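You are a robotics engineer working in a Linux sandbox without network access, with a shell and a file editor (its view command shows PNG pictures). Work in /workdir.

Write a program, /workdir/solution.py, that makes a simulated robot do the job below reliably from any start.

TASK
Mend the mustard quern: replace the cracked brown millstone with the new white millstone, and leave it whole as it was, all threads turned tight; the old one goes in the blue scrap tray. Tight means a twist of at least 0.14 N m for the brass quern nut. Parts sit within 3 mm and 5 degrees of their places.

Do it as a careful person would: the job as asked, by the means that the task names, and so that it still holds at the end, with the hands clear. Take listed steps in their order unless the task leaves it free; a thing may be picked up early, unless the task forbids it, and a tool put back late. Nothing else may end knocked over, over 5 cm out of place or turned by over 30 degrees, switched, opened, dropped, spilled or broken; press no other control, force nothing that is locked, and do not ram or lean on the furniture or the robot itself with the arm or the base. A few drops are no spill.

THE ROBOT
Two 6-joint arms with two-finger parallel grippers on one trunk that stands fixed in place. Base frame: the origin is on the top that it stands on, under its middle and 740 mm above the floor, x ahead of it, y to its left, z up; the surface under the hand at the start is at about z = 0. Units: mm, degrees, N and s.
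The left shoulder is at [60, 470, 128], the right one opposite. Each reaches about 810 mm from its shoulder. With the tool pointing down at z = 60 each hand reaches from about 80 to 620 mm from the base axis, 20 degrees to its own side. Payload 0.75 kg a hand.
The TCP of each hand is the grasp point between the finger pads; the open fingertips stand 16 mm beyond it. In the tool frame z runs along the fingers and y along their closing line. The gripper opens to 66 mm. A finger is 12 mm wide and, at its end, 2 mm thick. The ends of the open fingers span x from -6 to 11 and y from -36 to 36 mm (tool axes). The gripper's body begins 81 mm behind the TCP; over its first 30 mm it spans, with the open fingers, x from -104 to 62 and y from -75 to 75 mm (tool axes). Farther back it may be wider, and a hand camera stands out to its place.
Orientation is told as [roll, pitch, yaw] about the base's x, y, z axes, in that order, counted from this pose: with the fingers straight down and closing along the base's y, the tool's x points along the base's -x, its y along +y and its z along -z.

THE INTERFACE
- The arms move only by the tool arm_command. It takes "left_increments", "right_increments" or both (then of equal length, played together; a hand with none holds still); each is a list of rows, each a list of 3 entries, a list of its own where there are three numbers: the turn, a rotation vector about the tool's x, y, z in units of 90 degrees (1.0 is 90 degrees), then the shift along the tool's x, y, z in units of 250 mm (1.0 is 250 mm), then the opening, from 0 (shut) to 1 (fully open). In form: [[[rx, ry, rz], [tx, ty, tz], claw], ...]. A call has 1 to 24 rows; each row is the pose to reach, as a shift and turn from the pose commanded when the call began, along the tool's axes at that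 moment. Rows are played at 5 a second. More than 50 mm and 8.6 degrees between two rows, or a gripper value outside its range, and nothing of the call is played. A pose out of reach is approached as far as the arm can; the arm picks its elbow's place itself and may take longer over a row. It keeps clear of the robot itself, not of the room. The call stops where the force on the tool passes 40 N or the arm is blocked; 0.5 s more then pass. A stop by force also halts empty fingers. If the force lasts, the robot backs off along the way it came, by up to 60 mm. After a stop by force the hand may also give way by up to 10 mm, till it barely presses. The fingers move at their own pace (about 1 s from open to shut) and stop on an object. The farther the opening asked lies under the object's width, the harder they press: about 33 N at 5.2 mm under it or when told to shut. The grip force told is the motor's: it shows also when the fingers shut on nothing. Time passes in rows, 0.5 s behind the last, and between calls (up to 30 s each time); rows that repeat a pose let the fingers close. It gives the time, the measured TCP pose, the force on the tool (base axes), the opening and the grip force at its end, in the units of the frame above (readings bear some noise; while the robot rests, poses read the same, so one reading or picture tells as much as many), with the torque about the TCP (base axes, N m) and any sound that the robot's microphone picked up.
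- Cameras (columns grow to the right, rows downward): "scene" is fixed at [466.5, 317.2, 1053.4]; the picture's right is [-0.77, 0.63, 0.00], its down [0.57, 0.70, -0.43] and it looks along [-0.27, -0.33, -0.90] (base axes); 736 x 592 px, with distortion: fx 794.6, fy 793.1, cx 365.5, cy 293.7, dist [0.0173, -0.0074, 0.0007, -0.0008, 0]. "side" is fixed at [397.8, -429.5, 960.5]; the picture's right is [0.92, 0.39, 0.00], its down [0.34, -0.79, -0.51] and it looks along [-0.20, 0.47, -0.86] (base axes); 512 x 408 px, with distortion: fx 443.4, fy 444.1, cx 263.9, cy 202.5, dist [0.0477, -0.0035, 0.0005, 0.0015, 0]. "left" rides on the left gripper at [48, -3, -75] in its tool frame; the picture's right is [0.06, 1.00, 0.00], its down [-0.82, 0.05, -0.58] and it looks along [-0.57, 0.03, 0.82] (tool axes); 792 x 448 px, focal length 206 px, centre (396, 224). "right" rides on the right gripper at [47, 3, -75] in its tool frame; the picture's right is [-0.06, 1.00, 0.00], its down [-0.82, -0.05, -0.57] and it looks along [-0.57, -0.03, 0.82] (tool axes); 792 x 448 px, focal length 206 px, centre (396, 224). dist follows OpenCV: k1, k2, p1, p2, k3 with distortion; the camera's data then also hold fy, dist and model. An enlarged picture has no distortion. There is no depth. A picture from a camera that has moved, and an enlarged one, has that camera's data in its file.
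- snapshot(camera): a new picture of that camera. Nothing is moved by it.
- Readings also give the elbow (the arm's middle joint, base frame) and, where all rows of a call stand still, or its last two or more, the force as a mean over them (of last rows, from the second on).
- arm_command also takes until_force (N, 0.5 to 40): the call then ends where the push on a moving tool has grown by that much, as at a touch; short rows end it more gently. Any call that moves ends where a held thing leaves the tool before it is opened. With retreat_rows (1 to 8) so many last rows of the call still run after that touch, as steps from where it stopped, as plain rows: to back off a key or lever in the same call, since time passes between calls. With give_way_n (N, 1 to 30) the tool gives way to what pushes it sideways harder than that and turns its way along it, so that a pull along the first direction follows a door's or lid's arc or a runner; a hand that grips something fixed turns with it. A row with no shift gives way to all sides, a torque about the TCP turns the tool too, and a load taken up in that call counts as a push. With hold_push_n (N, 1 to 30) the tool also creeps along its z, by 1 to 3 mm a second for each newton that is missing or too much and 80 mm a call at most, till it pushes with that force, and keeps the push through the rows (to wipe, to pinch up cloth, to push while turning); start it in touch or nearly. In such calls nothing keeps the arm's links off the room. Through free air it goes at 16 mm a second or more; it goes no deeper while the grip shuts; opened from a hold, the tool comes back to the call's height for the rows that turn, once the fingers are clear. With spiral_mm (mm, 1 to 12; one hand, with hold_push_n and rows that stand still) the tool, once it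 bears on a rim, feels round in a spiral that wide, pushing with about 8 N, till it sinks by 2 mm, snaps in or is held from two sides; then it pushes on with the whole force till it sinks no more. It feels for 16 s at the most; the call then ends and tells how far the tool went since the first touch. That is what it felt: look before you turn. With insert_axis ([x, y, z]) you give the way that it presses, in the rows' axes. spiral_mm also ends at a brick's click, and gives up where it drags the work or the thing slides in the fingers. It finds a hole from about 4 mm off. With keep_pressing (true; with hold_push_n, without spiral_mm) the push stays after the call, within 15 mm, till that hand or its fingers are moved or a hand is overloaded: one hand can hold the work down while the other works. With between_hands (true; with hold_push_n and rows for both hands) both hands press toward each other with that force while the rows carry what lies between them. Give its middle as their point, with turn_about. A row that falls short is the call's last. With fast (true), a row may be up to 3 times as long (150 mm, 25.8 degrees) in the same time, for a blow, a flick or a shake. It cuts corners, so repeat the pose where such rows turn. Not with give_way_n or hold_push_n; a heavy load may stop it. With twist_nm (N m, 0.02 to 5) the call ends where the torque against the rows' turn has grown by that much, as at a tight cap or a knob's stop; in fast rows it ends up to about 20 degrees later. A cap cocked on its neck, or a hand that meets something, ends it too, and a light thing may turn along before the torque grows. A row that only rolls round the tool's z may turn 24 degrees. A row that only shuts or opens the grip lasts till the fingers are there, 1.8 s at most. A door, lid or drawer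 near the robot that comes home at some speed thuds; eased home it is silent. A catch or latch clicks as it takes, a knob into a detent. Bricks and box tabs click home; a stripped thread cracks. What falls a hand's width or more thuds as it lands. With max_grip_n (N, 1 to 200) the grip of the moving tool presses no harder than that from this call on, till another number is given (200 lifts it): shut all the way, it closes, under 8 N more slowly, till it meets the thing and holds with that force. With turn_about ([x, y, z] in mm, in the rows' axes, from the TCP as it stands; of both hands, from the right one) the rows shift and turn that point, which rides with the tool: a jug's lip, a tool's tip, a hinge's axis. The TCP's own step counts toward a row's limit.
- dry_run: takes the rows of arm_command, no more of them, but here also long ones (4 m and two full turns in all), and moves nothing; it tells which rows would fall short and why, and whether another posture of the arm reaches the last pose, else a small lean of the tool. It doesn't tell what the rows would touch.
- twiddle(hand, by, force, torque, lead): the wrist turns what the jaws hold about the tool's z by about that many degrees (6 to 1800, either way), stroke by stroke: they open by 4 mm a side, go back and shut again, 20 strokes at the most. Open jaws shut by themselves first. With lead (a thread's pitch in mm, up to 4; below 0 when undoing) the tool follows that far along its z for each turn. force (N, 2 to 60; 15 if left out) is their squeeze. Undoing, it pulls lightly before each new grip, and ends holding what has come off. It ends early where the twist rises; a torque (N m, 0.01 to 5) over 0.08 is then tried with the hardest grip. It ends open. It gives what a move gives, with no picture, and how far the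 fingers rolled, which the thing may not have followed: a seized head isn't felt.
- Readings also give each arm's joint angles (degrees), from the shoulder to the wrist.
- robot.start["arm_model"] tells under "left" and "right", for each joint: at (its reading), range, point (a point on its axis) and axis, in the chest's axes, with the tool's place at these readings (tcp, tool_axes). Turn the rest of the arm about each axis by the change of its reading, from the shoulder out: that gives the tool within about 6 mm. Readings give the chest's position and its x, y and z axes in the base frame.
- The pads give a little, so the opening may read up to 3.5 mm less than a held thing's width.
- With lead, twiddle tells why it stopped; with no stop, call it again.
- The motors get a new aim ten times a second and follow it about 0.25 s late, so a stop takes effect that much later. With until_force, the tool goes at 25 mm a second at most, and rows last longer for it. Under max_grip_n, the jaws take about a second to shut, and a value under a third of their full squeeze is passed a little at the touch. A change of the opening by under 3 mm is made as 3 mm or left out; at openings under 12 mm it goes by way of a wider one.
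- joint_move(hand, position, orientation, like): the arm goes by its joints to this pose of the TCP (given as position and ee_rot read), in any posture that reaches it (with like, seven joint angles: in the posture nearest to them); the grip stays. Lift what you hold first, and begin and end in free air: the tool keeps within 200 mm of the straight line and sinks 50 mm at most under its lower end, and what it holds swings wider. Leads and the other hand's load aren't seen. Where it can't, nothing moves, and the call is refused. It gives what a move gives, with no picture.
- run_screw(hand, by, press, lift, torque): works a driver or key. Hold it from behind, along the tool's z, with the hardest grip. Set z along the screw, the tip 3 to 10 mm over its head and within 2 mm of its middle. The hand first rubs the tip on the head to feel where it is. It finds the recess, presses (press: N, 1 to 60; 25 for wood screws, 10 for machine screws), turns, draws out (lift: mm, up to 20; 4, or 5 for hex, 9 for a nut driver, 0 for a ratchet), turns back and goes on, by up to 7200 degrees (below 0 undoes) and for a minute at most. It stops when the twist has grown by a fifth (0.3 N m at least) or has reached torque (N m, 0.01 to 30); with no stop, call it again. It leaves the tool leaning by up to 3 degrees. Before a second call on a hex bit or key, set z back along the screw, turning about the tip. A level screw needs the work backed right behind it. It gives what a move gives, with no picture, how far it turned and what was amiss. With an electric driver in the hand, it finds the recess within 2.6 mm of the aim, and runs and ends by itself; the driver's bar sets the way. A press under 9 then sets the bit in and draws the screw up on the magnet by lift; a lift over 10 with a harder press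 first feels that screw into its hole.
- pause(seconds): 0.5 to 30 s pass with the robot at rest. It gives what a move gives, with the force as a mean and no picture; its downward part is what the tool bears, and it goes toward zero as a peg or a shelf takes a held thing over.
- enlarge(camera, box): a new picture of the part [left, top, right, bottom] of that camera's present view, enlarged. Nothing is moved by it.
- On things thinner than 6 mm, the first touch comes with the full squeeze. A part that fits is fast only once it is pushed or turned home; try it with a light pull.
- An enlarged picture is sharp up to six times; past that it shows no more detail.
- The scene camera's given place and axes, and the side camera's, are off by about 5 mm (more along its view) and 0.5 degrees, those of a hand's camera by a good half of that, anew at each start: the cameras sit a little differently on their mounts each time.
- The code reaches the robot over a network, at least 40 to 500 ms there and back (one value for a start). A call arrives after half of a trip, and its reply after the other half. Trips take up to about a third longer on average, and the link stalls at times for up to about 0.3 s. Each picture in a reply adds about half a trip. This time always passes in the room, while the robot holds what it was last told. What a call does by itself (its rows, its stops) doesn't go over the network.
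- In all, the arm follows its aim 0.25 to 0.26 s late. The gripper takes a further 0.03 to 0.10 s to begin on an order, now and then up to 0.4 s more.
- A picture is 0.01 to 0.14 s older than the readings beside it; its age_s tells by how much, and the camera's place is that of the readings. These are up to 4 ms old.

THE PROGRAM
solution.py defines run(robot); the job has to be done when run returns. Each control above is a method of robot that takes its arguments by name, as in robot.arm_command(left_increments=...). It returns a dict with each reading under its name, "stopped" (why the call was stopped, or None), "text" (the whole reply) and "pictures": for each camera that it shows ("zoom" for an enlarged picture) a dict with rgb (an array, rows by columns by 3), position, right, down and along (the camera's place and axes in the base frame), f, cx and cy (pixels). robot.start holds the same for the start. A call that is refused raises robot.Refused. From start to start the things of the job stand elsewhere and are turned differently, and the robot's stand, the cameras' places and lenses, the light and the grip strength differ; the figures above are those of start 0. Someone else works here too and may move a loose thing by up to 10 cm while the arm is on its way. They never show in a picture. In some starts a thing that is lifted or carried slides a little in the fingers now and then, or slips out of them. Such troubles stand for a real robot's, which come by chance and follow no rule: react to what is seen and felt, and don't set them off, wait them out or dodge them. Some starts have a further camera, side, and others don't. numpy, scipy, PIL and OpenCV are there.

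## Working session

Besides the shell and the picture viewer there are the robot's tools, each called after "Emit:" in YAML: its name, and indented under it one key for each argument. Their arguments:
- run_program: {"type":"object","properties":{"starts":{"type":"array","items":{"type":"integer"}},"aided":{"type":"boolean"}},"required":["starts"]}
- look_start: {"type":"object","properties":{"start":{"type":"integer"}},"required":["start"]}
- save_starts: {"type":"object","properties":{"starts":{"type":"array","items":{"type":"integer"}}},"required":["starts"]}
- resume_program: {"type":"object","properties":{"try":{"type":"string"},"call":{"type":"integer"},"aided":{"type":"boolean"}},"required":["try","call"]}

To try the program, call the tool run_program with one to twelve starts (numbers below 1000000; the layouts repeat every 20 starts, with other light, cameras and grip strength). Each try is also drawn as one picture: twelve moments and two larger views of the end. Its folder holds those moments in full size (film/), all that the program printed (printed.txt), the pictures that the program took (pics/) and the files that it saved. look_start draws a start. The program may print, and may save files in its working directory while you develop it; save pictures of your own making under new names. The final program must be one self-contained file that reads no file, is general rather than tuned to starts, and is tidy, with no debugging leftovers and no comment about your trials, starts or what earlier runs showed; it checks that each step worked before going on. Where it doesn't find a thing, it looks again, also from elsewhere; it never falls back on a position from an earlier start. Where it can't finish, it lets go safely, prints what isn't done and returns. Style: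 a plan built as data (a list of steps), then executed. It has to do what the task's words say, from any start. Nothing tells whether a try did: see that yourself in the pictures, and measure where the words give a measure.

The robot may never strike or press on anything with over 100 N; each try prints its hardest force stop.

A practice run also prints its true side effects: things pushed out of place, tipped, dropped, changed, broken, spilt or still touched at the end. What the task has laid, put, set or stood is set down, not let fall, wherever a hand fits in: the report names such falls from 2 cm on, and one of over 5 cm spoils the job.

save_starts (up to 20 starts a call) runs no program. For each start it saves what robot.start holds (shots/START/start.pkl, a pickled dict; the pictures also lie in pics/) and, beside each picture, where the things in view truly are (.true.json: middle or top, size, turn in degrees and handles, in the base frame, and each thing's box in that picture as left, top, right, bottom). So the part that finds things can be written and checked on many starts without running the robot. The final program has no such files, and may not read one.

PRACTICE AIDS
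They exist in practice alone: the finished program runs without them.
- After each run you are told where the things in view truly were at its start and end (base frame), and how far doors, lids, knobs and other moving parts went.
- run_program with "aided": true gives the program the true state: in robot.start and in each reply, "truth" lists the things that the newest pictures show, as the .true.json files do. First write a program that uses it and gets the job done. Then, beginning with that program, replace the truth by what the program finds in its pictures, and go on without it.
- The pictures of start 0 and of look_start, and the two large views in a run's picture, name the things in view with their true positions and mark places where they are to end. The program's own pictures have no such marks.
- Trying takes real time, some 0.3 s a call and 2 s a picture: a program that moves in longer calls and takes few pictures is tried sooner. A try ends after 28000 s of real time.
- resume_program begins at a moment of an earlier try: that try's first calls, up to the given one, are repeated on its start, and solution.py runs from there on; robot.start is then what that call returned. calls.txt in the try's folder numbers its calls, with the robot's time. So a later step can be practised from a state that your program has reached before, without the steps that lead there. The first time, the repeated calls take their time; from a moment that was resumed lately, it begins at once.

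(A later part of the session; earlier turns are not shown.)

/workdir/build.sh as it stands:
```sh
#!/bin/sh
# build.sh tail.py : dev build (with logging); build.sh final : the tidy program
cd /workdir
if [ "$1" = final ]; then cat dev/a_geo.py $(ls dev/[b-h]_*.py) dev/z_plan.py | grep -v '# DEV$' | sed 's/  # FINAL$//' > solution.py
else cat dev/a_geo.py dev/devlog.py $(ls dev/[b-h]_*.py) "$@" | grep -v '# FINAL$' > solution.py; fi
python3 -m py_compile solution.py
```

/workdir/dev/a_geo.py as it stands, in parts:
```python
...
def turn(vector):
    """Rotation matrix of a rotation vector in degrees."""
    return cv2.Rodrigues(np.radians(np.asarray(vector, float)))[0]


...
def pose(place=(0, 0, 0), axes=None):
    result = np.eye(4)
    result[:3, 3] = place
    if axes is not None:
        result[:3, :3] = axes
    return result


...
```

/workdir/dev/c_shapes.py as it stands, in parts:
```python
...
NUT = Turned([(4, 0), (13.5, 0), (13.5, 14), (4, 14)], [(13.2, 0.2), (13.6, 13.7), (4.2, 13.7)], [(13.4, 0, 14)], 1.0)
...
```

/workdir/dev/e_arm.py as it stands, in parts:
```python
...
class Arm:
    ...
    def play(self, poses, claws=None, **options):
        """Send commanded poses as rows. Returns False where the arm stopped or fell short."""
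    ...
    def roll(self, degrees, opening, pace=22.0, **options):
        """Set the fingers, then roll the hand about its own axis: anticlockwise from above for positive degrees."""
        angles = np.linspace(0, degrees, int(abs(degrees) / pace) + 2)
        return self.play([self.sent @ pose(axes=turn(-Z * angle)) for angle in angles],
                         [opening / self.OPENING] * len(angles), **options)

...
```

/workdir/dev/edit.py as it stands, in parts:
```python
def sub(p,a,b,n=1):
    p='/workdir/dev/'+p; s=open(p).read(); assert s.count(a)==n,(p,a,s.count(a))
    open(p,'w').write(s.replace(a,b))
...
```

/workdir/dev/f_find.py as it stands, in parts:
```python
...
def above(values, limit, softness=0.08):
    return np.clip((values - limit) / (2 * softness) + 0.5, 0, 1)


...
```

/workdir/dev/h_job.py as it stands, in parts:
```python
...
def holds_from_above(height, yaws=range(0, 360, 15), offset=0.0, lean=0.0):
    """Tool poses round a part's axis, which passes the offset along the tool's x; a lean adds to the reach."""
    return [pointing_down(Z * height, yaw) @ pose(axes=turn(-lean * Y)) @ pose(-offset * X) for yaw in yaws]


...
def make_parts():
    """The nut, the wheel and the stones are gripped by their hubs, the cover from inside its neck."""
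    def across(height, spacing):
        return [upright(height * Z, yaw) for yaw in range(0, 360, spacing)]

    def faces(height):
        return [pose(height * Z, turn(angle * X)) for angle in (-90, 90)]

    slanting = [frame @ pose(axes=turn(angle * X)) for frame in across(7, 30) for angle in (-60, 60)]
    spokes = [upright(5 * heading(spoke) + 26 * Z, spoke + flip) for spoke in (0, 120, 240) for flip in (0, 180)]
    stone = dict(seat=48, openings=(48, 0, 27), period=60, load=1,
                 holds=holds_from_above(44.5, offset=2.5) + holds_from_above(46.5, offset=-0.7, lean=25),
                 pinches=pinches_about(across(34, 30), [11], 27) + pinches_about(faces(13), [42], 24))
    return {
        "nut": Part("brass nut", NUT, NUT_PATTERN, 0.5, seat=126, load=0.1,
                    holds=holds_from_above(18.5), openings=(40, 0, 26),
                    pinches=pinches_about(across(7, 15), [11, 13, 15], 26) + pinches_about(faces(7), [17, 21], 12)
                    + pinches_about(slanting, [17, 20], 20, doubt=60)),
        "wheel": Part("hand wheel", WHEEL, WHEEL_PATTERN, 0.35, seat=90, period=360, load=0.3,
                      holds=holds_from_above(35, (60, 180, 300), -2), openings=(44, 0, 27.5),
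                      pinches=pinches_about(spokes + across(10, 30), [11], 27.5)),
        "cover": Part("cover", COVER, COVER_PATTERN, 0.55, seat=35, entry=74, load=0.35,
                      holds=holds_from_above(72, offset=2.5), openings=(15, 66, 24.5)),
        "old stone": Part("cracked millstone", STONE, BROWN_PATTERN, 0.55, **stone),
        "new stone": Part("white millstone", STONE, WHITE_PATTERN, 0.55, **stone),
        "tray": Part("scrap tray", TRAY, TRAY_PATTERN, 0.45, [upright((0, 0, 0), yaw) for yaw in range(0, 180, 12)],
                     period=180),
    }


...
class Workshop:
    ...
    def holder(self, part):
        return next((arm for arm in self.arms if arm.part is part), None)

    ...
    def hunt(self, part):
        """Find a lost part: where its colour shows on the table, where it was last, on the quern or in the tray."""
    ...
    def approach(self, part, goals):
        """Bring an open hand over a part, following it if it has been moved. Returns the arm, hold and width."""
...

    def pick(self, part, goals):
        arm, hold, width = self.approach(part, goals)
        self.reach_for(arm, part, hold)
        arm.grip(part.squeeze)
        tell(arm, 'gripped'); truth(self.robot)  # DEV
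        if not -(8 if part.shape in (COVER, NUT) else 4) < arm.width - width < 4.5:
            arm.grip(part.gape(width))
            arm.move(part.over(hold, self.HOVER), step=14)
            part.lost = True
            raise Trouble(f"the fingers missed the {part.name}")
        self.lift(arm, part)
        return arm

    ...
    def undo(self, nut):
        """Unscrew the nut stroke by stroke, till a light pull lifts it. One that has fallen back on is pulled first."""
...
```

```bash
cd /workdir && cat dev/e_arm.py dev/z_plan.py
```

```text
# ---------------------------------------------------------------- one arm

class Trouble(Exception):
    """A step did not work out; it may be tried again."""


class Arm:
    """One arm, commanded in true poses on the table map.

    Its joints are soft. BAND is the lead that each needs to overcome its friction, SAG the lead that holds it up:
    a constant, a part that grows with the lever, and a part that grows with lever and load (all in degrees).
    """

    OPENING = 66.0
    BAND = np.array([0.16, 0.65, 0.37, 0.12, 0.24, 0.14])
    SAG = np.array([[0, 0.35, 0.12, 0, -0.24, 0], [0, -0.67, -0.53, 0, 0, 0], [0, -0.35, -0.3, 0, 0, 0]])

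    def __init__(self, robot, side, table):
        self.robot, self.side, self.table = robot, side, table
        self.sign = 1 if side == "left" else -1
        self.home = pointing_down([330, self.sign * 440, 320])
        self.chain = Chain(robot.start, side)
        self.take(robot.start)
        self.sent = pose(self.read_pose[:3, 3] + 3 * Z, turn(Z * round(robot.start[f"{side}_ee_rot"][2])) @ DOWN)
        self.claw, self.part, self.in_hand, self.span, self.seated = 1.0, None, None, 0.0, 0.6
        self.bias, self.band, self.adrift = np.zeros(6), self.BAND.copy(), False
        self.nominal_mount = inverse(self.read_pose) @ View(robot.start["pictures"][side]).frame
        self.calibration = Calibration(self.chain, self.nominal_mount)
        self.seat_camera(View(robot.start["pictures"][side]))

    # ---- readings

    def take(self, reply):
        self.reply = reply
        axes = Rotation.from_euler("xyz", reply[f"{self.side}_ee_rot"], degrees=True).as_matrix() @ DOWN
        self.read_pose = pose(reply[f"{self.side}_position"], axes)
        angles = np.array(reply[f"{self.side}_joint angles"], float)[JOINTS] * self.chain.sense
        exact = self.chain.invert(self.read_pose, angles)
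        self.angles = angles if exact is None else exact
        self.width = float(reply[f"{self.side}_gripper_width"])
        self.force = np.array(reply[f"{self.side}_contact_force"], float)
        self.torque = np.array(reply[f"{self.side}_ft_torque"], float)
        return reply

    @property
    def tool(self):
        return self.calibration.tool(self.angles, self.load)

    @property
    def held(self):
        return self.tool @ self.in_hand

    @property
    def load(self):
        return self.part.load if self.part else 0.0

    # ---- pictures

    def seat_camera(self, view):
        """Find the hand camera's true seat from the outline of the wide open fingers."""
        view.frame, fingers = self.nominal_mount, Fingers(self.width)
        for down, along in product((0, -5, 5), (0, -6, 6, -12, 12)):
            frame = pose(view.frame[:3, :3] @ [0, down, along])
            for reach in (7, 3):
                frame, share = fit_outline(fingers, frame, [view], [4, 4, 5, 0, 0, 0], reach=reach)
            merit = share * min(1, fingers.contrast(view, frame) / 0.4)
            if merit > self.seated + 0.01:
                self.calibration.mount, self.seated = inverse(frame) @ self.nominal_mount, merit
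                log('seat', self.side, frame[:3, 3], merit)  # DEV

    def placed(self, picture):
        view = View(picture)
        angles = self.chain.invert(view.frame @ inverse(self.nominal_mount), self.angles)
        if angles is not None:
            self.angles, self.read_pose = angles, self.chain.solve(angles)[0]
        view.frame = self.calibration.camera(self.angles, self.load)
        view.clear = Fingers(self.width).free_sight(view, self.tool)
        return view

    def look(self, locate=True):
        """A hand camera picture with its true pose; locating it also improves the calibration."""
        picture = self.robot.snapshot(camera=self.side)["pictures"][self.side]
        if self.seated < 0.9 and self.width > self.OPENING - 1:
            self.seat_camera(View(picture))
        view = self.placed(picture)
        if locate:
            information = self.table.locate(view, 15) if self.calibration.sightings > 1 else None
            if information is None:
                information = self.table.locate(view, 70)
            if information is not None:
                self.calibration.learn(self.angles, self.load, view.frame, information)
                log('  look', self.side, 'news', *self.calibration.news, np.array(self.table.last), 'rest', *self.calibration.rest)  # DEV
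            else: log('  look FAILED')  # DEV
            view = self.placed(picture)
        keep_view(view)  # DEV
        return view

    def close_up(self, view, points):
        """An enlarged picture of some points that lie in a view taken from where the hand is."""
        pixels = view.project(points)
        box = np.clip([pixels.min(0) - 12, pixels.max(0) + 12], 0, view.size).astype(int).ravel().tolist()
        view = self.placed(self.robot.enlarge(camera=self.side, box=box)["pictures"]["zoom"])
        keep_view(view)  # DEV
        return view

    # ---- motion

    def posture(self, goal):
        """The joint readings at which the hand is truly at the goal; None if it is out of reach."""
        wrist = goal[:3, 3] - self.chain.hand * goal[:3, 2] - self.chain.shoulder
        if not 150 < norm(wrist) < self.chain.reach + 25:
            return None
        guess = np.array([bearing(wrist), 15.0, 90.0, 0.0, 80.0, 0.0])
        guess[5] = wrap(guess[0] - bearing(-goal[:3, 0]))
        angles = self.calibration.angles_for(goal, guess, self.load)
        if angles is not None:
            angles[5] = wrap(angles[5])
        return angles if self.chain.allows(angles) else None

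    def straight(self, start, goal, angles):
        """Joint readings along a straight line between true poses, as far as the arm gets."""
        shift, vector = gap(start, goal)
        count = int(np.ceil(max(1, norm(shift) / 15, norm(vector) / 10) - 1e-6))
        line = [angles]
        for share in np.arange(1, count + 1) / count:
            angles = self.calibration.angles_for(between(start, goal, share), angles, self.load)
            if not self.chain.allows(angles):
                return line, False
            line.append(angles)
        return line, True

    def paced(self, line, step):
        """The rows along a line of joint readings, easing in and out."""
        tools = [self.chain.solve(angles)[0] for angles in line]
        gaps = np.array([[norm(part) for part in gap(a, b)] for a, b in zip(tools, tools[1:])])
        way = np.cumsum([0, *np.max(gaps / [step, 7.0] + 1e-6, axis=1)])
        count = int(np.ceil(max(1, 1.5 * way[-1], np.sqrt(gaps[:, 0].sum()) / 1.5)))
        shares = np.arange(1, count + 1) / count
        stations = way[-1] * shares ** 2 * (3 - 2 * shares)
        return list(np.transpose([np.interp(stations, way, joint) for joint in np.transpose(line)]))

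    def play(self, poses, claws=None, **options):
        """Send commanded poses as rows. Returns False where the arm stopped or fell short."""
        targets, last = [], self.sent
        for frame, claw in zip(poses, claws or [self.claw] * len(poses)):
            shift, vector = gap(last, frame)
            rolls = norm(shift) + norm(np.cross(vector, frame[:3, 2])) < 1e-4
            count = int(max(norm(shift) / 48, norm(vector) / (23.5 if rolls else 8.4))) + 1
            targets += [(between(last, frame, (i + 1) / count), claw) for i in range(count)]
            last = frame
        for first in range(0, len(targets), 24):
            batch = targets[first:first + 24]
            steps = [(inverse(self.sent) @ frame, claw) for frame, claw in batch]
            rows = [[(turn_of(step) / 90).tolist(), (step[:3, 3] / 250).tolist(), float(claw)] for step, claw in steps]
            reply = self.take(self.robot.arm_command(**{f"{self.side}_increments": rows}, **options))
            self.sent, self.claw = batch[-1]
            held_truth(self)  # DEV
            if reply["stopped"] or any("out of reach" in key for key in reply):
                tell(self, '  STOP')  # DEV
                self.sent, self.adrift = self.command_for(self.angles), True
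                return False
        return True

    def command_for(self, angles, push=0.0):
        """The pose to command so that the joints reach these angles, pushing through their friction."""
        sag = self.SAG[0] + self.chain.levers(angles) * (self.SAG[1] + self.load * self.SAG[2])
        return self.chain.solve(angles + sag + self.bias + self.band * push)[0]

    def follow(self, legs, step=32.0, learn=True, **options):
        """Run along lines of joint readings. Returns False where the arm was stopped on the way."""
        rows = [angles for line in legs if len(line) > 1 for angles in self.paced(line, step)]
        return self.track(rows, learn, **options)

    def track(self, rows, learn, **options):
        """Run through rows of joint readings.

        Where the hand ends in free air, learn how far the joints fall short or, after a stop, what is commanded.
        """
        furthest, push, poses = self.angles, np.zeros(6), []
        for angles in rows:
            going = np.abs(angles - furthest) > 0.07
            push, furthest = np.where(going, np.sign(angles - furthest), push), np.where(going, angles, furthest)
            poses.append(self.command_for(angles, push))
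        if not self.play(poses + [poses[-1]] * 2 + [self.command_for(rows[-1])], **options):
            return False
        keep_joints(self, rows, push, learn)  # DEV
        if learn and self.adrift:
            log('  resync', *gap(self.sent, self.command_for(self.angles)))  # DEV
            self.sent, self.adrift = self.command_for(self.angles), False
        elif learn:
            short = np.clip(rows[-1] - self.angles, -1.5, 1.5)
            self.bias += 0.5 * short
            self.band = np.clip(self.band + 0.15 * short * push, 0.6 * self.BAND, 3 * self.BAND)
        return True

    def move(self, goal, **options):
        """Move straight to a true pose. Returns False where the arm was stopped on the way."""
        line, reached = self.straight(self.tool, goal, self.angles)
        if not reached:
            raise Trouble(f"the {self.side} arm cannot reach {np.round(goal[:3, 3])}")
        return self.follow([line], **options)

    def draw_back(self, distance):
        """Move back along the fingers. Returns False where the arm was stopped on the way."""
        return self.move(self.tool @ pose(-distance * Z), step=14)

    def settle(self, goal, tolerance=0.9, tries=4, **options):
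        """Move to a true pose and correct till the hand is within the tolerance of it."""
        for _ in range(tries):
            if not self.move(goal, **options):
                return False
            shift, vector = gap(goal, self.tool)
            log('    settle', self.reply['time_s'], shift, vector, 'F', self.force, 'b', self.bias)  # DEV
            if norm(shift * [1, 1, 0.6]) < tolerance and norm(vector) < max(0.6, tolerance):
                break
        return True

    def spiral(self, goal, radius):
        """Rub round a true pose in a widening spiral, and come back to it."""
        shifts = [size * heading(55 * i) for i, size in enumerate([*np.linspace(0.5, radius, 20), 0])]
        rows = [self.calibration.angles_for(moved(goal, shift), self.angles, self.load) for shift in shifts]
        self.track([angles for angles in rows if angles is not None] or [self.angles], False)

    def roll(self, degrees, opening, pace=22.0, **options):
        """Set the fingers, then roll the hand about its own axis: anticlockwise from above for positive degrees."""
        angles = np.linspace(0, degrees, int(abs(degrees) / pace) + 2)
        return self.play([self.sent @ pose(axes=turn(-Z * angle)) for angle in angles],
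                         [opening / self.OPENING] * len(angles), **options)

    def grip(self, opening, **options):
        """Open or shut the fingers where the hand is."""
        self.play([self.sent] * 2, [opening / self.OPENING] * 2, **options)


# ---------------------------------------------------------------- the plan

ATTEMPTS = 10


def make_plan():
    """The job as a list of (what is done, the Workshop's method, the part it is done to)."""
    return [
        ("look over the table", Workshop.look_over, None),
        ("measure the quern", Workshop.measure_quern, None),
        ("unscrew the nut", Workshop.undo, "nut"),
        ("lay the nut aside", Workshop.take_off, "nut"),
        ("take the hand wheel off", Workshop.take_off, "wheel"),
        ("take the cover off", Workshop.take_off, "cover"),
        ("put the cracked millstone in the scrap tray", Workshop.scrap, "old stone"),
        ("put the white millstone on", Workshop.mount, "new stone"),
        ("put the cover back", Workshop.mount, "cover"),
        ("put the hand wheel back", Workshop.mount, "wheel"),
        ("start the nut on its thread", Workshop.start_nut, "nut"),
        ("turn the nut tight", Workshop.tighten, "nut"),
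        ("take the hands away", Workshop.withdraw, None),
    ]


def carry_out(shop, title, action, name):
    """Do one step, trying again where it goes wrong. Returns whether it was done."""
    log('#####', title)  # DEV
    for _ in range(ATTEMPTS):
        try:
            action(shop, *([shop.parts[name]] if name else []))
            return True
        except Exception as trouble:
            log('!!! TROUBLE', trouble, '' if isinstance(trouble, Trouble) else __import__('traceback').format_exc()); truth(shop.robot, True)  # DEV
            save_state((shop, shop.number), shop.robot, f'c{shop.robot.n}')  # DEV
            print(f"{title}: {trouble}")
    return False


def run(robot):
    robot = Counted(robot); state = resumed(robot)  # DEV
    shop, plan = Workshop(robot), make_plan()  # FINAL
    shop, plan = state[0] if state else Workshop(robot), make_plan()  # DEV
    for number, step in enumerate(plan):
        if state and number < state[1]: continue  # DEV
        shop.number = number  # DEV
        if not carry_out(shop, *step):
            shop.give_up()
            print("Not done:", "; ".join(title for title, _, _ in plan[number:]))
            return
        truth(robot); save_state((shop, number + 1), robot, number + 1)  # DEV
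    print("The quern is mended.")
```

```bash
cd /workdir && cat dev/edit.py && cat dev/x13.py | head -80 && cat /tmp/nutstat.py 2>/dev/null | head -60; cat dev/resume.txt | tail -3; cat dev/gremlin.txt
```

```text
def sub(p,a,b,n=1):
    p='/workdir/dev/'+p; s=open(p).read(); assert s.count(a)==n,(p,a,s.count(a))
    open(p,'w').write(s.replace(a,b))
def cut(p,a,b,new):
    p='/workdir/dev/'+p; s=open(p).read(); i=s.index(a); j=s.index(b,i) if b else len(s); open(p,'w').write(s[:i]+new+s[j:])


def run(robot):
    robot = Counted(robot)
    case = int(os.getcwd().split('start')[-1].split('_')[0]) % 4
    offset, step = [(-1.0, 2.2), (-1.0, 1.0), (3.0, 2.2), (3.0, 1.0)][case]
    shop = Workshop(robot); nut = shop.parts['nut']
    def tries(f, *a):
        for _ in range(4):
            try: return f(*a)
            except Trouble as e: log('!!!', e)
        raise Trouble('gave up')
    try:
        tries(shop.look_over); tries(shop.measure_quern); tries(shop.undo, nut); tries(shop.take_off, nut)
        nut.holds = holds_from_above(18.5, offset=offset)
        for radius, angle in product((2.0, 2.8), range(0, 360, 30)):
            try:
                fresh = not shop.holder(nut)
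                arm, _ = tries(shop.bring, nut, shop.seats_of(nut))
                if fresh:
                    first, last = shop.swing(arm, SPINDLE + 35)
                    tool_at = shop.aim(arm, last - bearing(-arm.in_hand[0, :3]))
                shift = arm.tool[:3, :3] @ (radius * heading(angle)) * [1, 1, 0]
                arm.settle(moved(tool_at(140), shift), 0.6, 3, step=3)
                tr = {t['name'][:3]: t for t in arm.reply.get('truth', [])}
                x0, w0, err = arm.in_hand[0, 3], arm.width, (arm.held[:3, 3] - shop.quern[:3, 3]) @ arm.tool[:3, :3]
                ok = arm.move(moved(tool_at(THREAD - 4), shift), step=step, learn=False)
                z, stopped, f = shop.height_of(arm.held), arm.reply['stopped'] or '', arm.force[2]
                kind = 'FLUNG' if 'left the tool' in stopped or arm.width < 20 else 'FORCE' if 'limit' in stopped else 'fine'
                log('TRIAL', offset, step, radius, angle, kind, 'x %.1f w %.1f err %.1f %.1f z %.1f F %.0f' % (x0, w0, err[0], err[1], z, f))
                shop.check_grip(arm)
                arm.move(tool_at(SPINDLE + 12), step=6)
                if shop.height_of(arm.held) < SPINDLE + 4: log('CAUGHT'); 
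                shop.measure_in_hand(arm); log('AFTER x %.1f w %.1f' % (arm.in_hand[0, 3], arm.width))
            except Trouble as e:
                log('!!!', e); truth(robot, True)
                if 'gave up' in str(e): break
    except Trouble as e: log('!!! END', e)
    shop.give_up()
import glob,re,json,numpy as np
np.set_printoptions(precision=2,suppress=True,linewidth=200)
rows=[]
for p in sorted(glob.glob('/workdir/runs/0[4-7]*/log.txt')):
    L=open(p).read().split('\n')
    if '##### look over the table' not in L or '##### start the nut on its thread' not in L: continue
    q=None
    for l in L:
        m=re.search(r'NUT (-?\d+),(-?\d+),133',l)
        if m: q=np.array([int(m[1]),int(m[2])]);break
    if q is None: continue
    i=L.index('##### start the nut on its thread')
    ov=[k for k in range(i,len(L)) if L[k].startswith('over ')]
    if not ov: continue
    k=ov[0]; m=re.search(r'NUT (-?\d+),(-?\d+),(\d+) y(-?\d+) t(\d+)',L[k+1])
    if not m or int(m[5])>90: continue
    d=np.array([int(m[1]),int(m[2])])-q
    ih=[l for l in L[i:k] if 'in hand brass' in l][-1]; ih=np.array(re.search(r'\[([^\]]*)\]',ih)[1].split(),float)
    st=[l for l in L[i:k] if 'settle' in l][-1]; st=np.array(re.search(r'\[([^\]]*)\]',st)[1].split(),float)
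    w=float(re.search(r' w ([\d.]+)',L[k])[1])
    end=next((j for j in range(k,len(L)) if L[j].startswith(('!!!','== STATE'))),len(L)-1)
    seg='\n'.join(L[k:end+1])
    out='slip' if 'slipped' in seg else 'notake' if 'did not take' in seg else 'force' if 'passed its limit' in seg else 'rub' if seg.count('lowered')>1 else 'ok'
    rows.append((p.split('/')[3],d,ih,st,w,out,int(m[3])))
from collections import Counter
print(len(rows),Counter(r[5] for r in rows))
for lo,hi in ((0,.5),(.5,1.2),(1.2,1.6),(1.6,2.1),(2.1,9)):
    print(lo,hi,Counter(r[5] for r in rows if lo<=np.hypot(*r[1])<hi))
ih=np.array([r[2] for r in rows]);print('in hand',ih.mean(0),ih.std(0),ih.min(0),ih.max(0))
print('settle',np.array([r[3] for r in rows]).std(0),'true',np.array([r[1] for r in rows]).mean(0),np.array([r[1] for r in rows]).std(0), 'z',Counter(r[6] for r in rows))
for r in rows:
    if r[5]!='ok' or np.hypot(*r[1])>2.1: print(*r)
/workdir/runs/069_start432/state_c129.pkl
/workdir/runs/069_start431/state_c258.pkl
/workdir/runs/076_start460/state_10.pkl
{"stop":false,"cases":[["brass nut","nut aside",[10,45],[170,171]],["hand wheel","wheel off",[10,60],[145,146]],["white millstone","white",[10,70],[140,141]],["brass nut","nut aside",[45,110],[150,151]],["hand wheel","wheel back",[15,70],[140,141]],["brass nut","start",[8,50],[145,146]]]}
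```

```bash
cd /workdir && cp -r dev /workdir/old/dev_before_v6 2>/dev/null; python3 - <<'EOF'
exec(open('/workdir/dev/edit.py').read())
sub('h_job.py', 'holds=holds_from_above(18.5), openings', 'holds=holds_from_above(18.5, offset=2.0), openings')
sub('e_arm.py', '''    def roll(self, degrees, opening, pace=22.0, **options):
        """Set the fingers, then roll the hand about its own axis: anticlockwise from above for positive degrees."""
        angles = np.linspace(0, degrees, int(abs(degrees) / pace) + 2)
        return self.play([self.sent @ pose(axes=turn(-Z * angle)) for angle in angles],
                         [opening / self.OPENING] * len(angles), **options)
''', '''    def roll(self, degrees, opening, pace=22.0, **options):
        """Set the fingers, then roll the hand about its own axis, or that of the held part.

        Positive degrees are anticlockwise from above.
        """
        angles = np.linspace(0, degrees, int(abs(degrees) / pace) + 2)
        pivot = self.in_hand[:3, 3] * [1, 1, 0] if self.part else np.zeros(3)
        return self.play([self.sent @ pose(pivot, turn(-Z * angle)) @ pose(-pivot) for angle in angles],
                         [opening / self.OPENING] * len(angles), **options)
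''')
sub('h_job.py', '''    def pick(self, part, goals):
        arm, hold, width = self.approach(part, goals)
''', '''    def pick(self, part, goals):
        """Take a part up; a nut that sits on the thread is unscrewed. Returns the arm that holds it."""
        if part.lost:
            self.hunt(part)
        if part.mounted and part.shape is NUT:
            self.undo(part)
            return self.holder(part)
        arm, hold, width = self.approach(part, goals)
''')
EOF
grep -n "def pose" -A8 dev/a_geo.py; grep -n "roll(" dev/*.py | grep -v "^dev/x\|^dev/e[12]"
```

```text
34:def pose(place=(0, 0, 0), axes=None):
35-    result = np.eye(4)
36-    result[:3, 3] = place
37-    if axes is not None:
38-        result[:3, :3] = axes
39-    return result
40-
41-
42-def inverse(frame):
dev/e_arm.py:226:    def roll(self, degrees, opening, pace=22.0, **options):
dev/f_find.py:153:    return wrap(np.argmax(sum(np.roll(red, shift) for shift in range(-3, 4)).reshape(3, 120).sum(0)), 120)
dev/h_job.py:685:        through = arm.roll(end - start, 0, **options)
dev/h_job.py:782:            arm.roll(first - end, self.TURNING)
dev/h_job.py:850:        arm.roll(first - last, 0, 15, twist_nm=0.2)
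dev/h_job.py:875:            arm.roll(arm.angles[5] - wound, self.TURNING)
```

```bash
cd /workdir && ./build.sh dev/z_plan.py
cat dev/devlog.py | grep -n "gremlin" | head
```

```text
(no output)
```

Emit:
run_program:
  starts: [465,466,467,468,469,470,471,472,473,474,475,476]
  aided: true

```text
start 465: the program ran to its end; ended at 647 s after 313 calls; force stops 0; side effects: none; picture: runs/081_start465/film.png
truly, at the start (base frame, mm): new white millstone middle [7.0, -184.0, 21.0], turned 152.0 degrees; yellow stone cover middle [132.0, -20.0, 73.0], turned 90.0 degrees; red hand wheel middle [132.0, -19.0, 122.0], turned 90.0 degrees; brass quern nut middle [132.0, -20.0, 133.0], turned 90.0 degrees; cracked brown millstone middle [132.0, -20.0, 69.0], turned 90.0 degrees; quern scrap top [246.0, 202.0, 4.0], turned 95.0 degrees; blue scrap tray middle [246.0, 202.0, 15.0], turned 95.0 degrees
truly, at the end (base frame, mm): new white millstone middle [132.0, -19.0, 69.0], turned 89.0 degrees; yellow stone cover middle [130.0, -19.0, 73.0], turned 90.0 degrees; red hand wheel middle [132.0, -18.0, 122.0], turned 90.0 degrees; brass quern nut middle [132.0, -20.0, 133.0], turned 18.0 degrees; cracked brown millstone middle [246.0, 203.0, 25.0], turned 60.0 degrees; quern scrap top [246.0, 202.0, 4.0], turned 95.0 degrees; blue scrap tray middle [246.0, 202.0, 15.0], turned 95.0 degrees
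The quern is mended.

start 466: the program ran to its end; ended at 826 s after 365 calls; force stops 0; side effects: none; picture: runs/081_start466/film.png
truly, at the start (base frame, mm): new white millstone middle [126.0, -197.0, 21.0], turned 79.0 degrees; yellow stone cover middle [132.0, 30.0, 73.0], turned 90.0 degrees; red hand wheel middle [132.0, 31.0, 122.0], turned 90.0 degrees; brass quern nut middle [132.0, 30.0, 133.0], turned 90.0 degrees; cracked brown millstone middle [132.0, 30.0, 69.0], turned 90.0 degrees; quern scrap top [83.0, 235.0, 4.0], turned 87.0 degrees; blue scrap tray middle [83.0, 235.0, 15.0], turned 87.0 degrees
truly, at the end (base frame, mm): new white millstone middle [132.0, 30.0, 69.0], turned 30.0 degrees; yellow stone cover middle [131.0, 29.0, 73.0], turned 90.0 degrees; red hand wheel middle [132.0, 31.0, 122.0], turned 89.0 degrees; brass quern nut middle [132.0, 30.0, 133.0], turned 138.0 degrees; cracked brown millstone middle [82.0, 236.0, 25.0], turned 30.0 degrees; quern scrap top [83.0, 235.0, 4.0], turned 87.0 degrees
start the nut on its thread: the brass nut slipped out of the fingers
The quern is mended.

start 467: the program ran to its end; ended at 653 s after 291 calls; force stops 0; side effects: none; picture: runs/081_start467/film.png
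truly, at the start (base frame, mm): new white millstone middle [167.0, -207.0, 21.0], turned -41.0 degrees; yellow stone cover middle [132.0, 30.0, 73.0], turned 90.0 degrees; red hand wheel middle [132.0, 31.0, 122.0], turned 90.0 degrees; brass quern nut middle [132.0, 30.0, 133.0], turned 90.0 degrees; cracked brown millstone middle [132.0, 30.0, 69.0], turned 90.0 degrees; quern scrap top [72.0, 237.0, 4.0], turned 101.0 degrees; blue scrap tray middle [72.0, 237.0, 15.0], turned 101.0 degrees
truly, at the end (base frame, mm): new white millstone middle [132.0, 30.0, 69.0], turned -91.0 degrees; yellow stone cover middle [132.0, 31.0, 73.0], turned 90.0 degrees; red hand wheel middle [132.0, 31.0, 122.0], turned 90.0 degrees; brass quern nut middle [132.0, 30.0, 133.0], turned 49.0 degrees; cracked brown millstone middle [73.0, 237.0, 25.0], turned 30.0 degrees; quern scrap top [72.0, 236.0, 4.0], turned 101.0 degrees
The quern is mended.

start 468: the program ran to its end; ended at 659 s after 296 calls; force stops 0; side effects: none; picture: runs/081_start468/film.png
truly, at the start (base frame, mm): new white millstone middle [308.0, 224.0, 21.0], turned -36.0 degrees; yellow stone cover middle [168.0, 20.0, 73.0], turned -90.0 degrees; red hand wheel middle [168.0, 19.0, 122.0], turned -90.0 degrees; brass quern nut middle [168.0, 20.0, 133.0], turned -90.0 degrees; cracked brown millstone middle [168.0, 20.0, 69.0], turned -90.0 degrees; quern scrap top [293.0, -185.0, 4.0], turned -76.0 degrees; blue scrap tray middle [293.0, -185.0, 15.0], turned -76.0 degrees; quern leaflet middle [536.0, -33.0, 133.0], turned -100.0 degrees
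truly, at the end (base frame, mm): new white millstone middle [168.0, 21.0, 69.0], turned -32.0 degrees; yellow stone cover middle [169.0, 20.0, 73.0], turned -90.0 degrees; red hand wheel middle [168.0, 19.0, 122.0], turned -91.0 degrees; brass quern nut middle [168.0, 20.0, 133.0], turned -34.0 degrees; cracked brown millstone middle [291.0, -182.0, 25.0], turned -121.0 degrees; quern scrap top [293.0, -185.0, 4.0], turned -76.0 degrees; blue scrap tray middle [293.0, -185.0, 15.0], turned -76.0 degrees
The quern is mended.

start 469: the program ran to its end; ended at 692 s after 331 calls; force stops 0; side effects: none; picture: runs/081_start469/film.png
truly, at the start (base frame, mm): new white millstone middle [255.0, 183.0, 21.0], turned -106.0 degrees; yellow stone cover middle [218.0, -30.0, 73.0], turned -90.0 degrees; red hand wheel middle [218.0, -31.0, 122.0], turned -90.0 degrees; brass quern nut middle [218.0, -30.0, 133.0], turned -90.0 degrees; cracked brown millstone middle [218.0, -30.0, 69.0], turned -90.0 degrees; quern scrap top [243.0, -224.0, 4.0], turned -109.0 degrees; blue scrap tray middle [243.0, -224.0, 15.0], turned -109.0 degrees; quern leaflet middle [529.0, -40.0, 133.0], turned -70.0 degrees
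truly, at the end (base frame, mm): new white millstone middle [218.0, -30.0, 69.0], turned -90.0 degrees; yellow stone cover middle [218.0, -30.0, 73.0], turned -90.0 degrees; red hand wheel middle [218.0, -31.0, 122.0], turned -90.0 degrees; brass quern nut middle [218.0, -30.0, 133.0], turned -24.0 degrees; cracked brown millstone middle [242.0, -223.0, 25.0], turned -90.0 degrees; quern scrap top [243.0, -224.0, 4.0], turned -109.0 degrees; blue scrap tray middle [243.0, -224.0, 15.0], turned -109.0 degrees
start the nut on its thread: the brass nut slipped out of the fingers
The quern is mended.

start 470: the program ran to its end; ended at 693 s after 297 calls; force stops 0; side effects: none; picture: runs/081_start470/film.png
truly, at the start (base frame, mm): new white millstone middle [164.0, 179.0, 21.0], turned 97.0 degrees; yellow stone cover middle [268.0, 20.0, 73.0], turned -90.0 degrees; red hand wheel middle [268.0, 19.0, 122.0], turned -90.0 degrees; brass quern nut middle [268.0, 20.0, 133.0], turned -90.0 degrees; cracked brown millstone middle [268.0, 20.0, 69.0], turned -90.0 degrees; quern scrap top [278.0, -178.0, 4.0], turned -91.0 degrees; blue scrap tray middle [278.0, -178.0, 15.0], turned -91.0 degrees; quern leaflet middle [526.0, 138.0, 133.0], turned -102.0 degrees
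truly, at the end (base frame, mm): new white millstone middle [269.0, 20.0, 69.0], turned 90.0 degrees; yellow stone cover middle [268.0, 20.0, 73.0], turned -89.0 degrees; red hand wheel middle [268.0, 18.0, 122.0], turned -90.0 degrees; brass quern nut middle [268.0, 20.0, 133.0], turned 64.0 degrees; cracked brown millstone middle [278.0, -178.0, 25.0], turned -90.0 degrees; quern scrap top [278.0, -178.0, 4.0], turned -91.0 degrees; blue scrap tray middle [278.0, -178.0, 15.0], turned -91.0 degrees; quern leaflet middle [526.0, 138.0, 133.0], turned -102.0 degrees
The quern is mended.

start 471: the program ran to its end; ended at 1171 s after 376 calls; force stops 0; side effects: none; picture: runs/081_start471/film.png
truly, at the start (base frame, mm): new white millstone middle [212.0, 221.0, 21.0], turned -50.0 degrees; yellow stone cover middle [268.0, -80.0, 73.0], turned -90.0 degrees; red hand wheel middle [268.0, -81.0, 122.0], turned -90.0 degrees; brass quern nut middle [268.0, -80.0, 133.0], turned -90.0 degrees; cracked brown millstone middle [268.0, -80.0, 69.0], turned -90.0 degrees; quern scrap top [230.0, -239.0, 4.0], turned -95.0 degrees; blue scrap tray middle [230.0, -239.0, 15.0], turned -95.0 degrees; quern leaflet middle [565.0, -31.0, 133.0], turned -76.0 degrees
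truly, at the end (base frame, mm): new white millstone middle [268.0, -80.0, 69.0], turned -110.0 degrees; yellow stone cover middle [7.0, -233.0, 38.0], turned -60.0 degrees; red hand wheel middle [288.0, -492.0, 32.0], turned -159.0 degrees; brass quern nut middle [409.0, -210.0, 7.0], turned -125.0 degrees; cracked brown millstone middle [230.0, -239.0, 25.0], turned -120.0 degrees; quern scrap top [225.0, -238.0, 4.0], turned -94.0 degrees; blue scrap tray middle [225.0, -238.0, 15.0], turned -94.0 degrees
take the hand wheel off: the hand wheel slipped out of the fingers
put the white millstone on: the fingers missed the white millstone
put the white millstone on: the white millstone slipped out of the fingers
put the white millstone on: no hand can get at the white millstone
put the white millstone on: no hand can get at the white millstone
put the white millstone on: no hand can get at the white millstone
put the white millstone on: no hand can get at the white millstone
put the white millstone on: no hand can get at the white millstone
put the white millstone on: no hand can get at the white millstone
put the white millstone on: no hand can get at the white millstone
put the white millstone on: no hand can get at the white millstone
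Not done: put the white millstone on; put the cover back; put the hand wheel back; start the nut on its thread; turn the nut tight; take the hands away

start 472: the program ran to its end; ended at 616 s after 296 calls; force stops 0; side effects: none; picture: runs/081_start472/film.png
truly, at the start (base frame, mm): new white millstone middle [72.0, -245.0, 21.0], turned 3.0 degrees; yellow stone cover middle [182.0, 30.0, 73.0], turned 90.0 degrees; red hand wheel middle [182.0, 31.0, 122.0], turned 90.0 degrees; brass quern nut middle [182.0, 30.0, 133.0], turned 90.0 degrees; cracked brown millstone middle [182.0, 30.0, 69.0], turned 90.0 degrees; quern scrap top [217.0, 269.0, 4.0], turned 122.0 degrees; blue scrap tray middle [217.0, 269.0, 15.0], turned 122.0 degrees
truly, at the end (base frame, mm): new white millstone middle [182.0, 30.0, 69.0], turned -29.0 degrees; yellow stone cover middle [182.0, 30.0, 73.0], turned 90.0 degrees; red hand wheel middle [182.0, 31.0, 122.0], turned 91.0 degrees; brass quern nut middle [182.0, 30.0, 133.0], turned 151.0 degrees; cracked brown millstone middle [218.0, 270.0, 25.0], turned 90.0 degrees; quern scrap top [217.0, 269.0, 4.0], turned 122.0 degrees; blue scrap tray middle [217.0, 269.0, 15.0], turned 122.0 degrees
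The quern is mended.

start 473: the program ran to its end; ended at 642 s after 301 calls; force stops 0; side effects: none; picture: runs/081_start473/film.png
truly, at the start (base frame, mm): new white millstone middle [306.0, -140.0, 21.0], turned -83.0 degrees; yellow stone cover middle [132.0, 30.0, 73.0], turned 90.0 degrees; red hand wheel middle [132.0, 31.0, 122.0], turned 90.0 degrees; brass quern nut middle [132.0, 30.0, 133.0], turned 90.0 degrees; cracked brown millstone middle [132.0, 30.0, 69.0], turned 90.0 degrees; quern scrap top [61.0, 244.0, 4.0], turned 62.0 degrees; blue scrap tray middle [61.0, 244.0, 15.0], turned 62.0 degrees
truly, at the end (base frame, mm): new white millstone middle [132.0, 30.0, 69.0], turned -92.0 degrees; yellow stone cover middle [133.0, 30.0, 73.0], turned 90.0 degrees; red hand wheel middle [132.0, 30.0, 122.0], turned 91.0 degrees; brass quern nut middle [132.0, 30.0, 133.0], turned 142.0 degrees; cracked brown millstone middle [68.0, 242.0, 25.0], turned 30.0 degrees; quern scrap top [61.0, 244.0, 4.0], turned 62.0 degrees
The quern is mended.

start 474: the program ran to its end; ended at 642 s after 302 calls; force stops 0; side effects: none; picture: runs/081_start474/film.png
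truly, at the start (base frame, mm): new white millstone middle [254.0, 104.0, 21.0], turned 120.0 degrees; yellow stone cover middle [268.0, -80.0, 73.0], turned -90.0 degrees; red hand wheel middle [268.0, -81.0, 122.0], turned -90.0 degrees; brass quern nut middle [268.0, -80.0, 133.0], turned -90.0 degrees; quern scrap top [210.0, -274.0, 4.0], turned -95.0 degrees; blue scrap tray middle [210.0, -274.0, 15.0], turned -95.0 degrees
truly, at the end (base frame, mm): new white millstone middle [268.0, -81.0, 69.0], turned 151.0 degrees; yellow stone cover middle [269.0, -80.0, 73.0], turned -90.0 degrees; red hand wheel middle [268.0, -81.0, 122.0], turned -91.0 degrees; brass quern nut middle [268.0, -80.0, 133.0], turned 102.0 degrees; cracked brown millstone middle [208.0, -274.0, 25.0], turned -90.0 degrees; quern scrap top [210.0, -273.0, 4.0], turned -95.0 degrees; blue scrap tray middle [210.0, -273.0, 15.0], turned -95.0 degrees
The quern is mended.

start 475: the program ran to its end; ended at 1235 s after 474 calls; force stops 0; side effects: none; picture: runs/081_start475/film.png
truly, at the start (base frame, mm): new white millstone middle [249.0, 217.0, 21.0], turned 61.0 degrees; yellow stone cover middle [268.0, -80.0, 73.0], turned -90.0 degrees; red hand wheel middle [268.0, -81.0, 122.0], turned -90.0 degrees; brass quern nut middle [268.0, -80.0, 133.0], turned -90.0 degrees; cracked brown millstone middle [268.0, -80.0, 69.0], turned -90.0 degrees; quern scrap top [219.0, -262.0, 4.0], turned -70.0 degrees; blue scrap tray middle [219.0, -262.0, 15.0], turned -70.0 degrees; quern leaflet middle [504.0, -94.0, 133.0], turned -78.0 degrees
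truly, at the end (base frame, mm): new white millstone middle [268.0, -80.0, 69.0], turned 30.0 degrees; yellow stone cover middle [268.0, -79.0, 73.0], turned -90.0 degrees; red hand wheel middle [268.0, -81.0, 122.0], turned -91.0 degrees; brass quern nut middle [268.0, -80.0, 133.0], turned 2.0 degrees; cracked brown millstone middle [220.0, -260.0, 25.0], turned -90.0 degrees; quern scrap top [219.0, -261.0, 4.0], turned -70.0 degrees; blue scrap tray middle [219.0, -261.0, 15.0], turned -70.0 degrees
put the white millstone on: the white millstone slipped out of the fingers
put the white millstone on: the white millstone slipped out of the fingers
put the hand wheel back: the hand wheel slipped out of the fingers
The quern is mended.

start 476: the program ran to its end; ended at 758 s after 305 calls; force stops 0; side effects: none; picture: runs/081_start476/film.png
truly, at the start (base frame, mm): new white millstone middle [102.0, -261.0, 21.0], turned -50.0 degrees; yellow stone cover middle [132.0, -20.0, 73.0], turned 90.0 degrees; red hand wheel middle [132.0, -19.0, 122.0], turned 90.0 degrees; brass quern nut middle [132.0, -20.0, 133.0], turned 90.0 degrees; cracked brown millstone middle [132.0, -20.0, 69.0], turned 90.0 degrees; quern scrap top [195.0, 169.0, 4.0], turned 123.0 degrees; blue scrap tray middle [195.0, 169.0, 15.0], turned 123.0 degrees
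truly, at the end (base frame, mm): new white millstone middle [132.0, -20.0, 69.0], turned -93.0 degrees; yellow stone cover middle [132.0, -21.0, 73.0], turned 90.0 degrees; red hand wheel middle [132.0, -19.0, 122.0], turned 90.0 degrees; brass quern nut middle [132.0, -20.0, 133.0], turned 152.0 degrees; cracked brown millstone middle [195.0, 169.0, 25.0], turned 53.0 degrees; quern scrap top [195.0, 170.0, 4.0], turned 123.0 degrees; blue scrap tray middle [195.0, 170.0, 15.0], turned 123.0 degrees
The quern is mended.
```

```bash
cd /workdir && L=runs/081_start471/log.txt && n=$(grep -n "##### put the white" $L | cut -d: -f1) && sed -n "$n,+150p" $L | grep -v "  look \|settle" | cut -c1-260 | head -110
```

```text
##### put the white millstone on
  route 0 0 (0, 0, 0) 18.0
  route 0 0 (0, 0, 0) 18.0
  view 64
  spot white millstone [227.72 214.74   0.  ] 0.0 1.0
  examine white millstone [227.01 213.89  -0.16] 10.15 0.0 0.96
  route 0 1 (0, 0, 0) 18.0
  view 65
  spot white millstone [231.23 213.71   0.  ] 0.0 0.97
  examine white millstone [227.37 213.9   -0.48] 9.87 0.0 0.97
  route 0 0 (0, 0, 0) 18.0
  view 66
  spot white millstone [230.64 213.67   0.  ] 0.0 0.97
  examine white millstone [227.28 213.93  -0.42] 9.88 0.0 0.96
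  view 67
  reach white millstone [227.25 213.88  -0.35] 0.98
  view 68
  reach white millstone [227.5 214.   -0.4] 0.95
gripped 562.8 tool [242.54 207.39  53.62] w 0.0 26.1 F [ 2.7 -0.2 -0.3] [0.0, -0.05, -0.02] 
  TRUTH NEW 208,218,21 y-52 t0 | COV 7,-233,38 y-60 t0 | WHL 288,-492,32 y-159 t0 | NUT 409,-210,7 y-125 t0 | OLD 230,-239,25 y-120 t0 |
!!! TROUBLE the fingers missed the white millstone 
  TRUTH NEW 208,218,21 y-52 t0 | COV 7,-233,38 y-60 t0 | WHL 288,-492,32 y-159 t0 | NUT 409,-210,7 y-125 t0 | OLD 230,-239,25 y-120 t0 |
== STATE c214 call 214
  route 6 0 (0, 0, 0) 18.0
  view 69
  trace None
  view 70
  spot brass nut [ 421.69 -218.12    0.  ] 0.0 0.9
  spot hand wheel [ 301.64 -500.27    0.  ] 0.0 0.89
  spot cover [  19.61 -240.96    0.  ] 0.0 1.0
  spot cracked millstone [ 244.09 -245.51    0.  ] 0.0 1.0
  spot scrap tray [ 238.21 -244.48    0.  ] 0.0 0.63
  view 71
  route 0 0 (0, 0, 0) 18.0
  view 72
  route 0 0 (0, 0, 0) 18.0
  view 73
  route 0 0 (0, 0, 0) 18.0
  view 74
  route 0 0 (0, 0, 0) 18.0
  view 75
    fallen? [222. 211.  21.] t0 merit 16.5 share 0.98
    fallen? [222. 211.  21.] t0 merit 16.4 share 0.98
    fallen? [222. 211.  21.] t0 merit 16.3 share 0.97
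    fallen? [223. 211.   5.] t179 merit 11.8 share 0.98
  lies white millstone [222.51 210.99   0.07] 0.39 mounted False askew False
  TRUTH NEW 208,218,21 y-52 t0 | COV 7,-233,38 y-60 t0 | WHL 288,-492,32 y-159 t0 | NUT 409,-210,7 y-125 t0 | OLD 230,-239,25 y-120 t0 |
  route 0 0 (0, 0, 0) 18.0
  view 76
  spot white millstone [225.49 210.08   0.  ] 0.0 0.98
  examine white millstone [222.84 210.9   -0.41] 7.83 0.0 0.96
  view 77
  reach white millstone [222.53 210.97  -0.25] 0.95
  view 78
  reach white millstone [222.4  211.08  -0.34] 0.96
gripped 645.7 tool [231.18 208.12  48.63] w 24.5 33.2 F [-1.7  2.7  1. ] [-0.02, -0.02, -0.01] 
  TRUTH NEW 207,218,21 y-52 t0 | COV 7,-233,38 y-60 t0 | WHL 288,-492,32 y-159 t0 | NUT 409,-210,7 y-125 t0 | OLD 230,-239,25 y-120 t0 |
    held 648.2 z 35 true-est [-14.   8.   1.] tilt 2 2 w 24.5
  view 79
  in hand white millstone [30.95  0.09 38.76] [-1.6  -1.68 -0.02] 0.93
  route 1 1 (0, 0, 0) 18.0
    held 654.9 z 186 true-est [-11.   9.   3.] tilt 3 2 w 24.5
    held 656.0 z 186 true-est [-11.   8.   3.] tilt 3 2 w 24.5
  view 80
  in hand white millstone [31.06  0.01 38.62] [-2.32  1.16 -0.01] 0.91
    held 660.2 z 177 true-est [-13.   8.   0.] tilt 2 2 w 24.5
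    held 665.9 z 167 true-est [-12.   8.   0.] tilt 2 2 w 24.5
    held 670.4 z 159 true-est [-13.   7.   0.] tilt 2 2 w 24.5
    held 673.9 z 146 true-est [-13.   7.  -0.] tilt 0 0 w 24.5
    held 676.3 z 143 true-est [-13.   7.  -0.] tilt 0 0 w 24.5
    held 678.3 z 143 true-est [-13.   8.   0.] tilt 0 0 w 24.5
    held 680.1 z 142 true-est [-12.   7.  -0.] tilt 0 0 w 24.5
over 680.1 tool [285.87 -94.97 190.84] w 24.5 33.0 F [ 1.7 -4.3 -6.1] [-0.02, -0.07, -0.05] 
  TRUTH NEW 269,-80,163 y-91 t0 | COV 7,-233,38 y-60 t0 | WHL 288,-492,32 y-159 t0 | NUT 409,-210,7 y-125 t0 | OLD 230,-239,25 y-120 t0 |
    held 683.4 z 127 true-est [-14.   8.  -0.] tilt 2 0 w 24.5
lowered 126.3 683.4 tool [286.35 -96.52 176.  ] w 24.5 32.2 F [ 2.4 -9.6 -3.8] [0.0, -0.11, 0.04] 
  TRUTH NEW 268,-81,148 y-91 t2 | COV 7,-233,38 y-60 t0 | WHL 288,-492,32 y-159 t0 | NUT 409,-210,7 y-125 t0 | OLD 230,-239,25 y-120 t0 |
    held 687.3 z 98 true-est [-18.  13. -50.] tilt 0 1 w 0.0
  STOP 687.3 tool [ 290.55 -100.4   147.15] w 0.0 25.7 F [ 0.7 -1.   2.1] [0.13, 0.08, 0.04] stopped in row 16 (left hand): the held thing left the tool; the commanded pose is now the measured one stopped in row 16 (left hand): the held thing left the tool; th
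!!! TROUBLE the white millstone slipped out of the fingers 
  TRUTH NEW 268,-80,69 y-110 t0 | COV 7,-233,38 y-60 t0 | WHL 288,-492,32 y-159 t0 | NUT 409,-210,7 y-125 t0 | OLD 230,-239,25 y-120 t0 |
== STATE c254 call 254
  route 6 0 (0, 0, 0) 18.0
  resync [ -5.06   0.03 -17.27] [-3.43  2.66 -1.5 ]
  view 81
  trace None
  view 82
  spot brass nut [ 421.65 -217.94    0.  ] 0.0 0.9
  spot hand wheel [ 301.64 -500.27    0.  ] 0.0 0.89
  spot cover [  19.61 -240.92    0.  ] 0.0 1.0
  spot cracked millstone [ 244.04 -245.61    0.  ] 0.0 1.0
  spot scrap tray [ 237.77 -244.47    0.  ] 0.0 0.64
  view 83
  route 0 0 (0, 0, 0) 18.0
  view 84
  route 0 0 (0, 0, 0) 18.0
  view 85
  route 0 0 (0, 0, 0) 18.0
  view 86
  route 0 0 (0, 0, 0) 18.0
  view 87
    fallen? [283. -88.  55.] t176 merit 8.3 share 0.85
    fallen? [283. -88.  55.] t176 merit 8.2 share 0.85
    fallen? [282. -88.  55.] t176 merit 8.2 share 0.85
    fallen? [282. -88.  55.] t176 merit 8.2 share 0.85
  lies white millstone [281.18 -87.42  76.35] 175.59 mounted False askew True
  TRUTH NEW 268,-80,69 y-110 t0 | COV 7,-233,38 y-60 t0 | WHL 288,-492,32 y-159 t0 | NUT 409,-210,7 y-125 t0 | OLD 230,-239,25 y-120 t0 |
!!! TROUBLE no hand can get at the white millstone 
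  TRUTH NEW 268,-80,69 y-110 t0 | COV 7,-233,38 y-60 t0 | WHL 288,-492,32 y-159 t0 | NUT 409,-210,7 y-125 t0 | OLD 230,-239,25 y-120 t0 |
== STATE c269 call 269
```

```bash
cd /workdir && for s in 466 469; do L=runs/081_start$s/log.txt; n=$(grep -n "##### start the nut" $L | cut -d: -f1); echo == $s; sed -n "$n,+60p" $L | grep -v "  look \|settle" | cut -c1-240 | sed '/TROUBLE/q'; done
```

```text
== 466
##### start the nut on its thread
  route 1 1 (0, 0, 40) 18.0
  view 68
  spot brass nut [299.33 120.35   0.  ] 0.0 1.0
  examine brass nut [300.4  119.82  -0.41] -60.25 0.0 0.95
  view 69
  reach brass nut [300.08 119.81  -0.24] 0.95
  view 70
  reach brass nut [299.84 119.8   -0.29] 0.95
gripped 486.4 tool [301.31 119.47  18.16] w 26.0 33.2 F [0.  1.4 0. ] [-0.14, -0.04, 0.04] 
  TRUTH NEW 132,30,69 y30 t0 | COV 131,29,73 y90 t0 | WHL 132,31,122 y89 t0 | NUT 299,121,7 y74 t0 | OLD 82,236,25 y30 t0 |
    held 488.6 z 29 true-est [-1.  1.  0.] tilt 0 0 w 26.0
  view 71
  view 72
  in hand brass nut [ 1.56  0.13 17.86] [ 0.39 -0.37 -0.  ] 1.0
  route 2 2 (0, 0, 40) 18.0
    held 492.8 z 152 true-est [ -28.   31. -146.] tilt 90 1 w 0.0
  STOP 492.8 tool [234.62  66.45 169.71] w 0.0 23.1 F [-0.3 -1.  -3.2] [-0.13, -0.04, 0.01] stopped in row 12 (left hand): the held thing left the tool; the commanded pose is now the measured one heard: thud stopped in row 12 (left hand): t
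!!! TROUBLE the brass nut slipped out of the fingers 
== 469
##### start the nut on its thread
  route 3 1 (0, 0, 0) 18.0
  view 73
  spot brass nut [  39.32 -239.05    0.  ] 0.0 0.99
  examine brass nut [  39.   -237.8     0.31] -90.28 0.0 0.99
  view 74
  reach brass nut [  38.96 -237.94    0.5 ] 0.97
  view 75
  reach brass nut [  39.15 -238.11    0.28] 0.89
gripped 484.5 tool [  38.03 -234.71   20.73] w 25.2 32.7 F [ 0.5 -1.   0.6] [0.02, 0.02, -0.01] 
  TRUTH NEW 218,-30,69 y-90 t0 | COV 218,-30,73 y-90 t0 | WHL 218,-31,122 y-90 t0 | NUT 39,-230,7 y-112 t0 | OLD 242,-223,25 y-90 t0 |
    held 486.6 z 31 true-est [ -1.   7. -31.] tilt 0 0 w 0.0
  STOP 486.6 tool [  38.5  -234.63   51.73] w 0.0 23.2 F [ 0.4 -0.8 -0.8] [0.14, 0.02, -0.02] stopped in row 7 (right hand): the held thing left the tool; the commanded pose is now the measured one stopped in row 7 (right hand): the held th
!!! TROUBLE the brass nut slipped out of the fingers 
```

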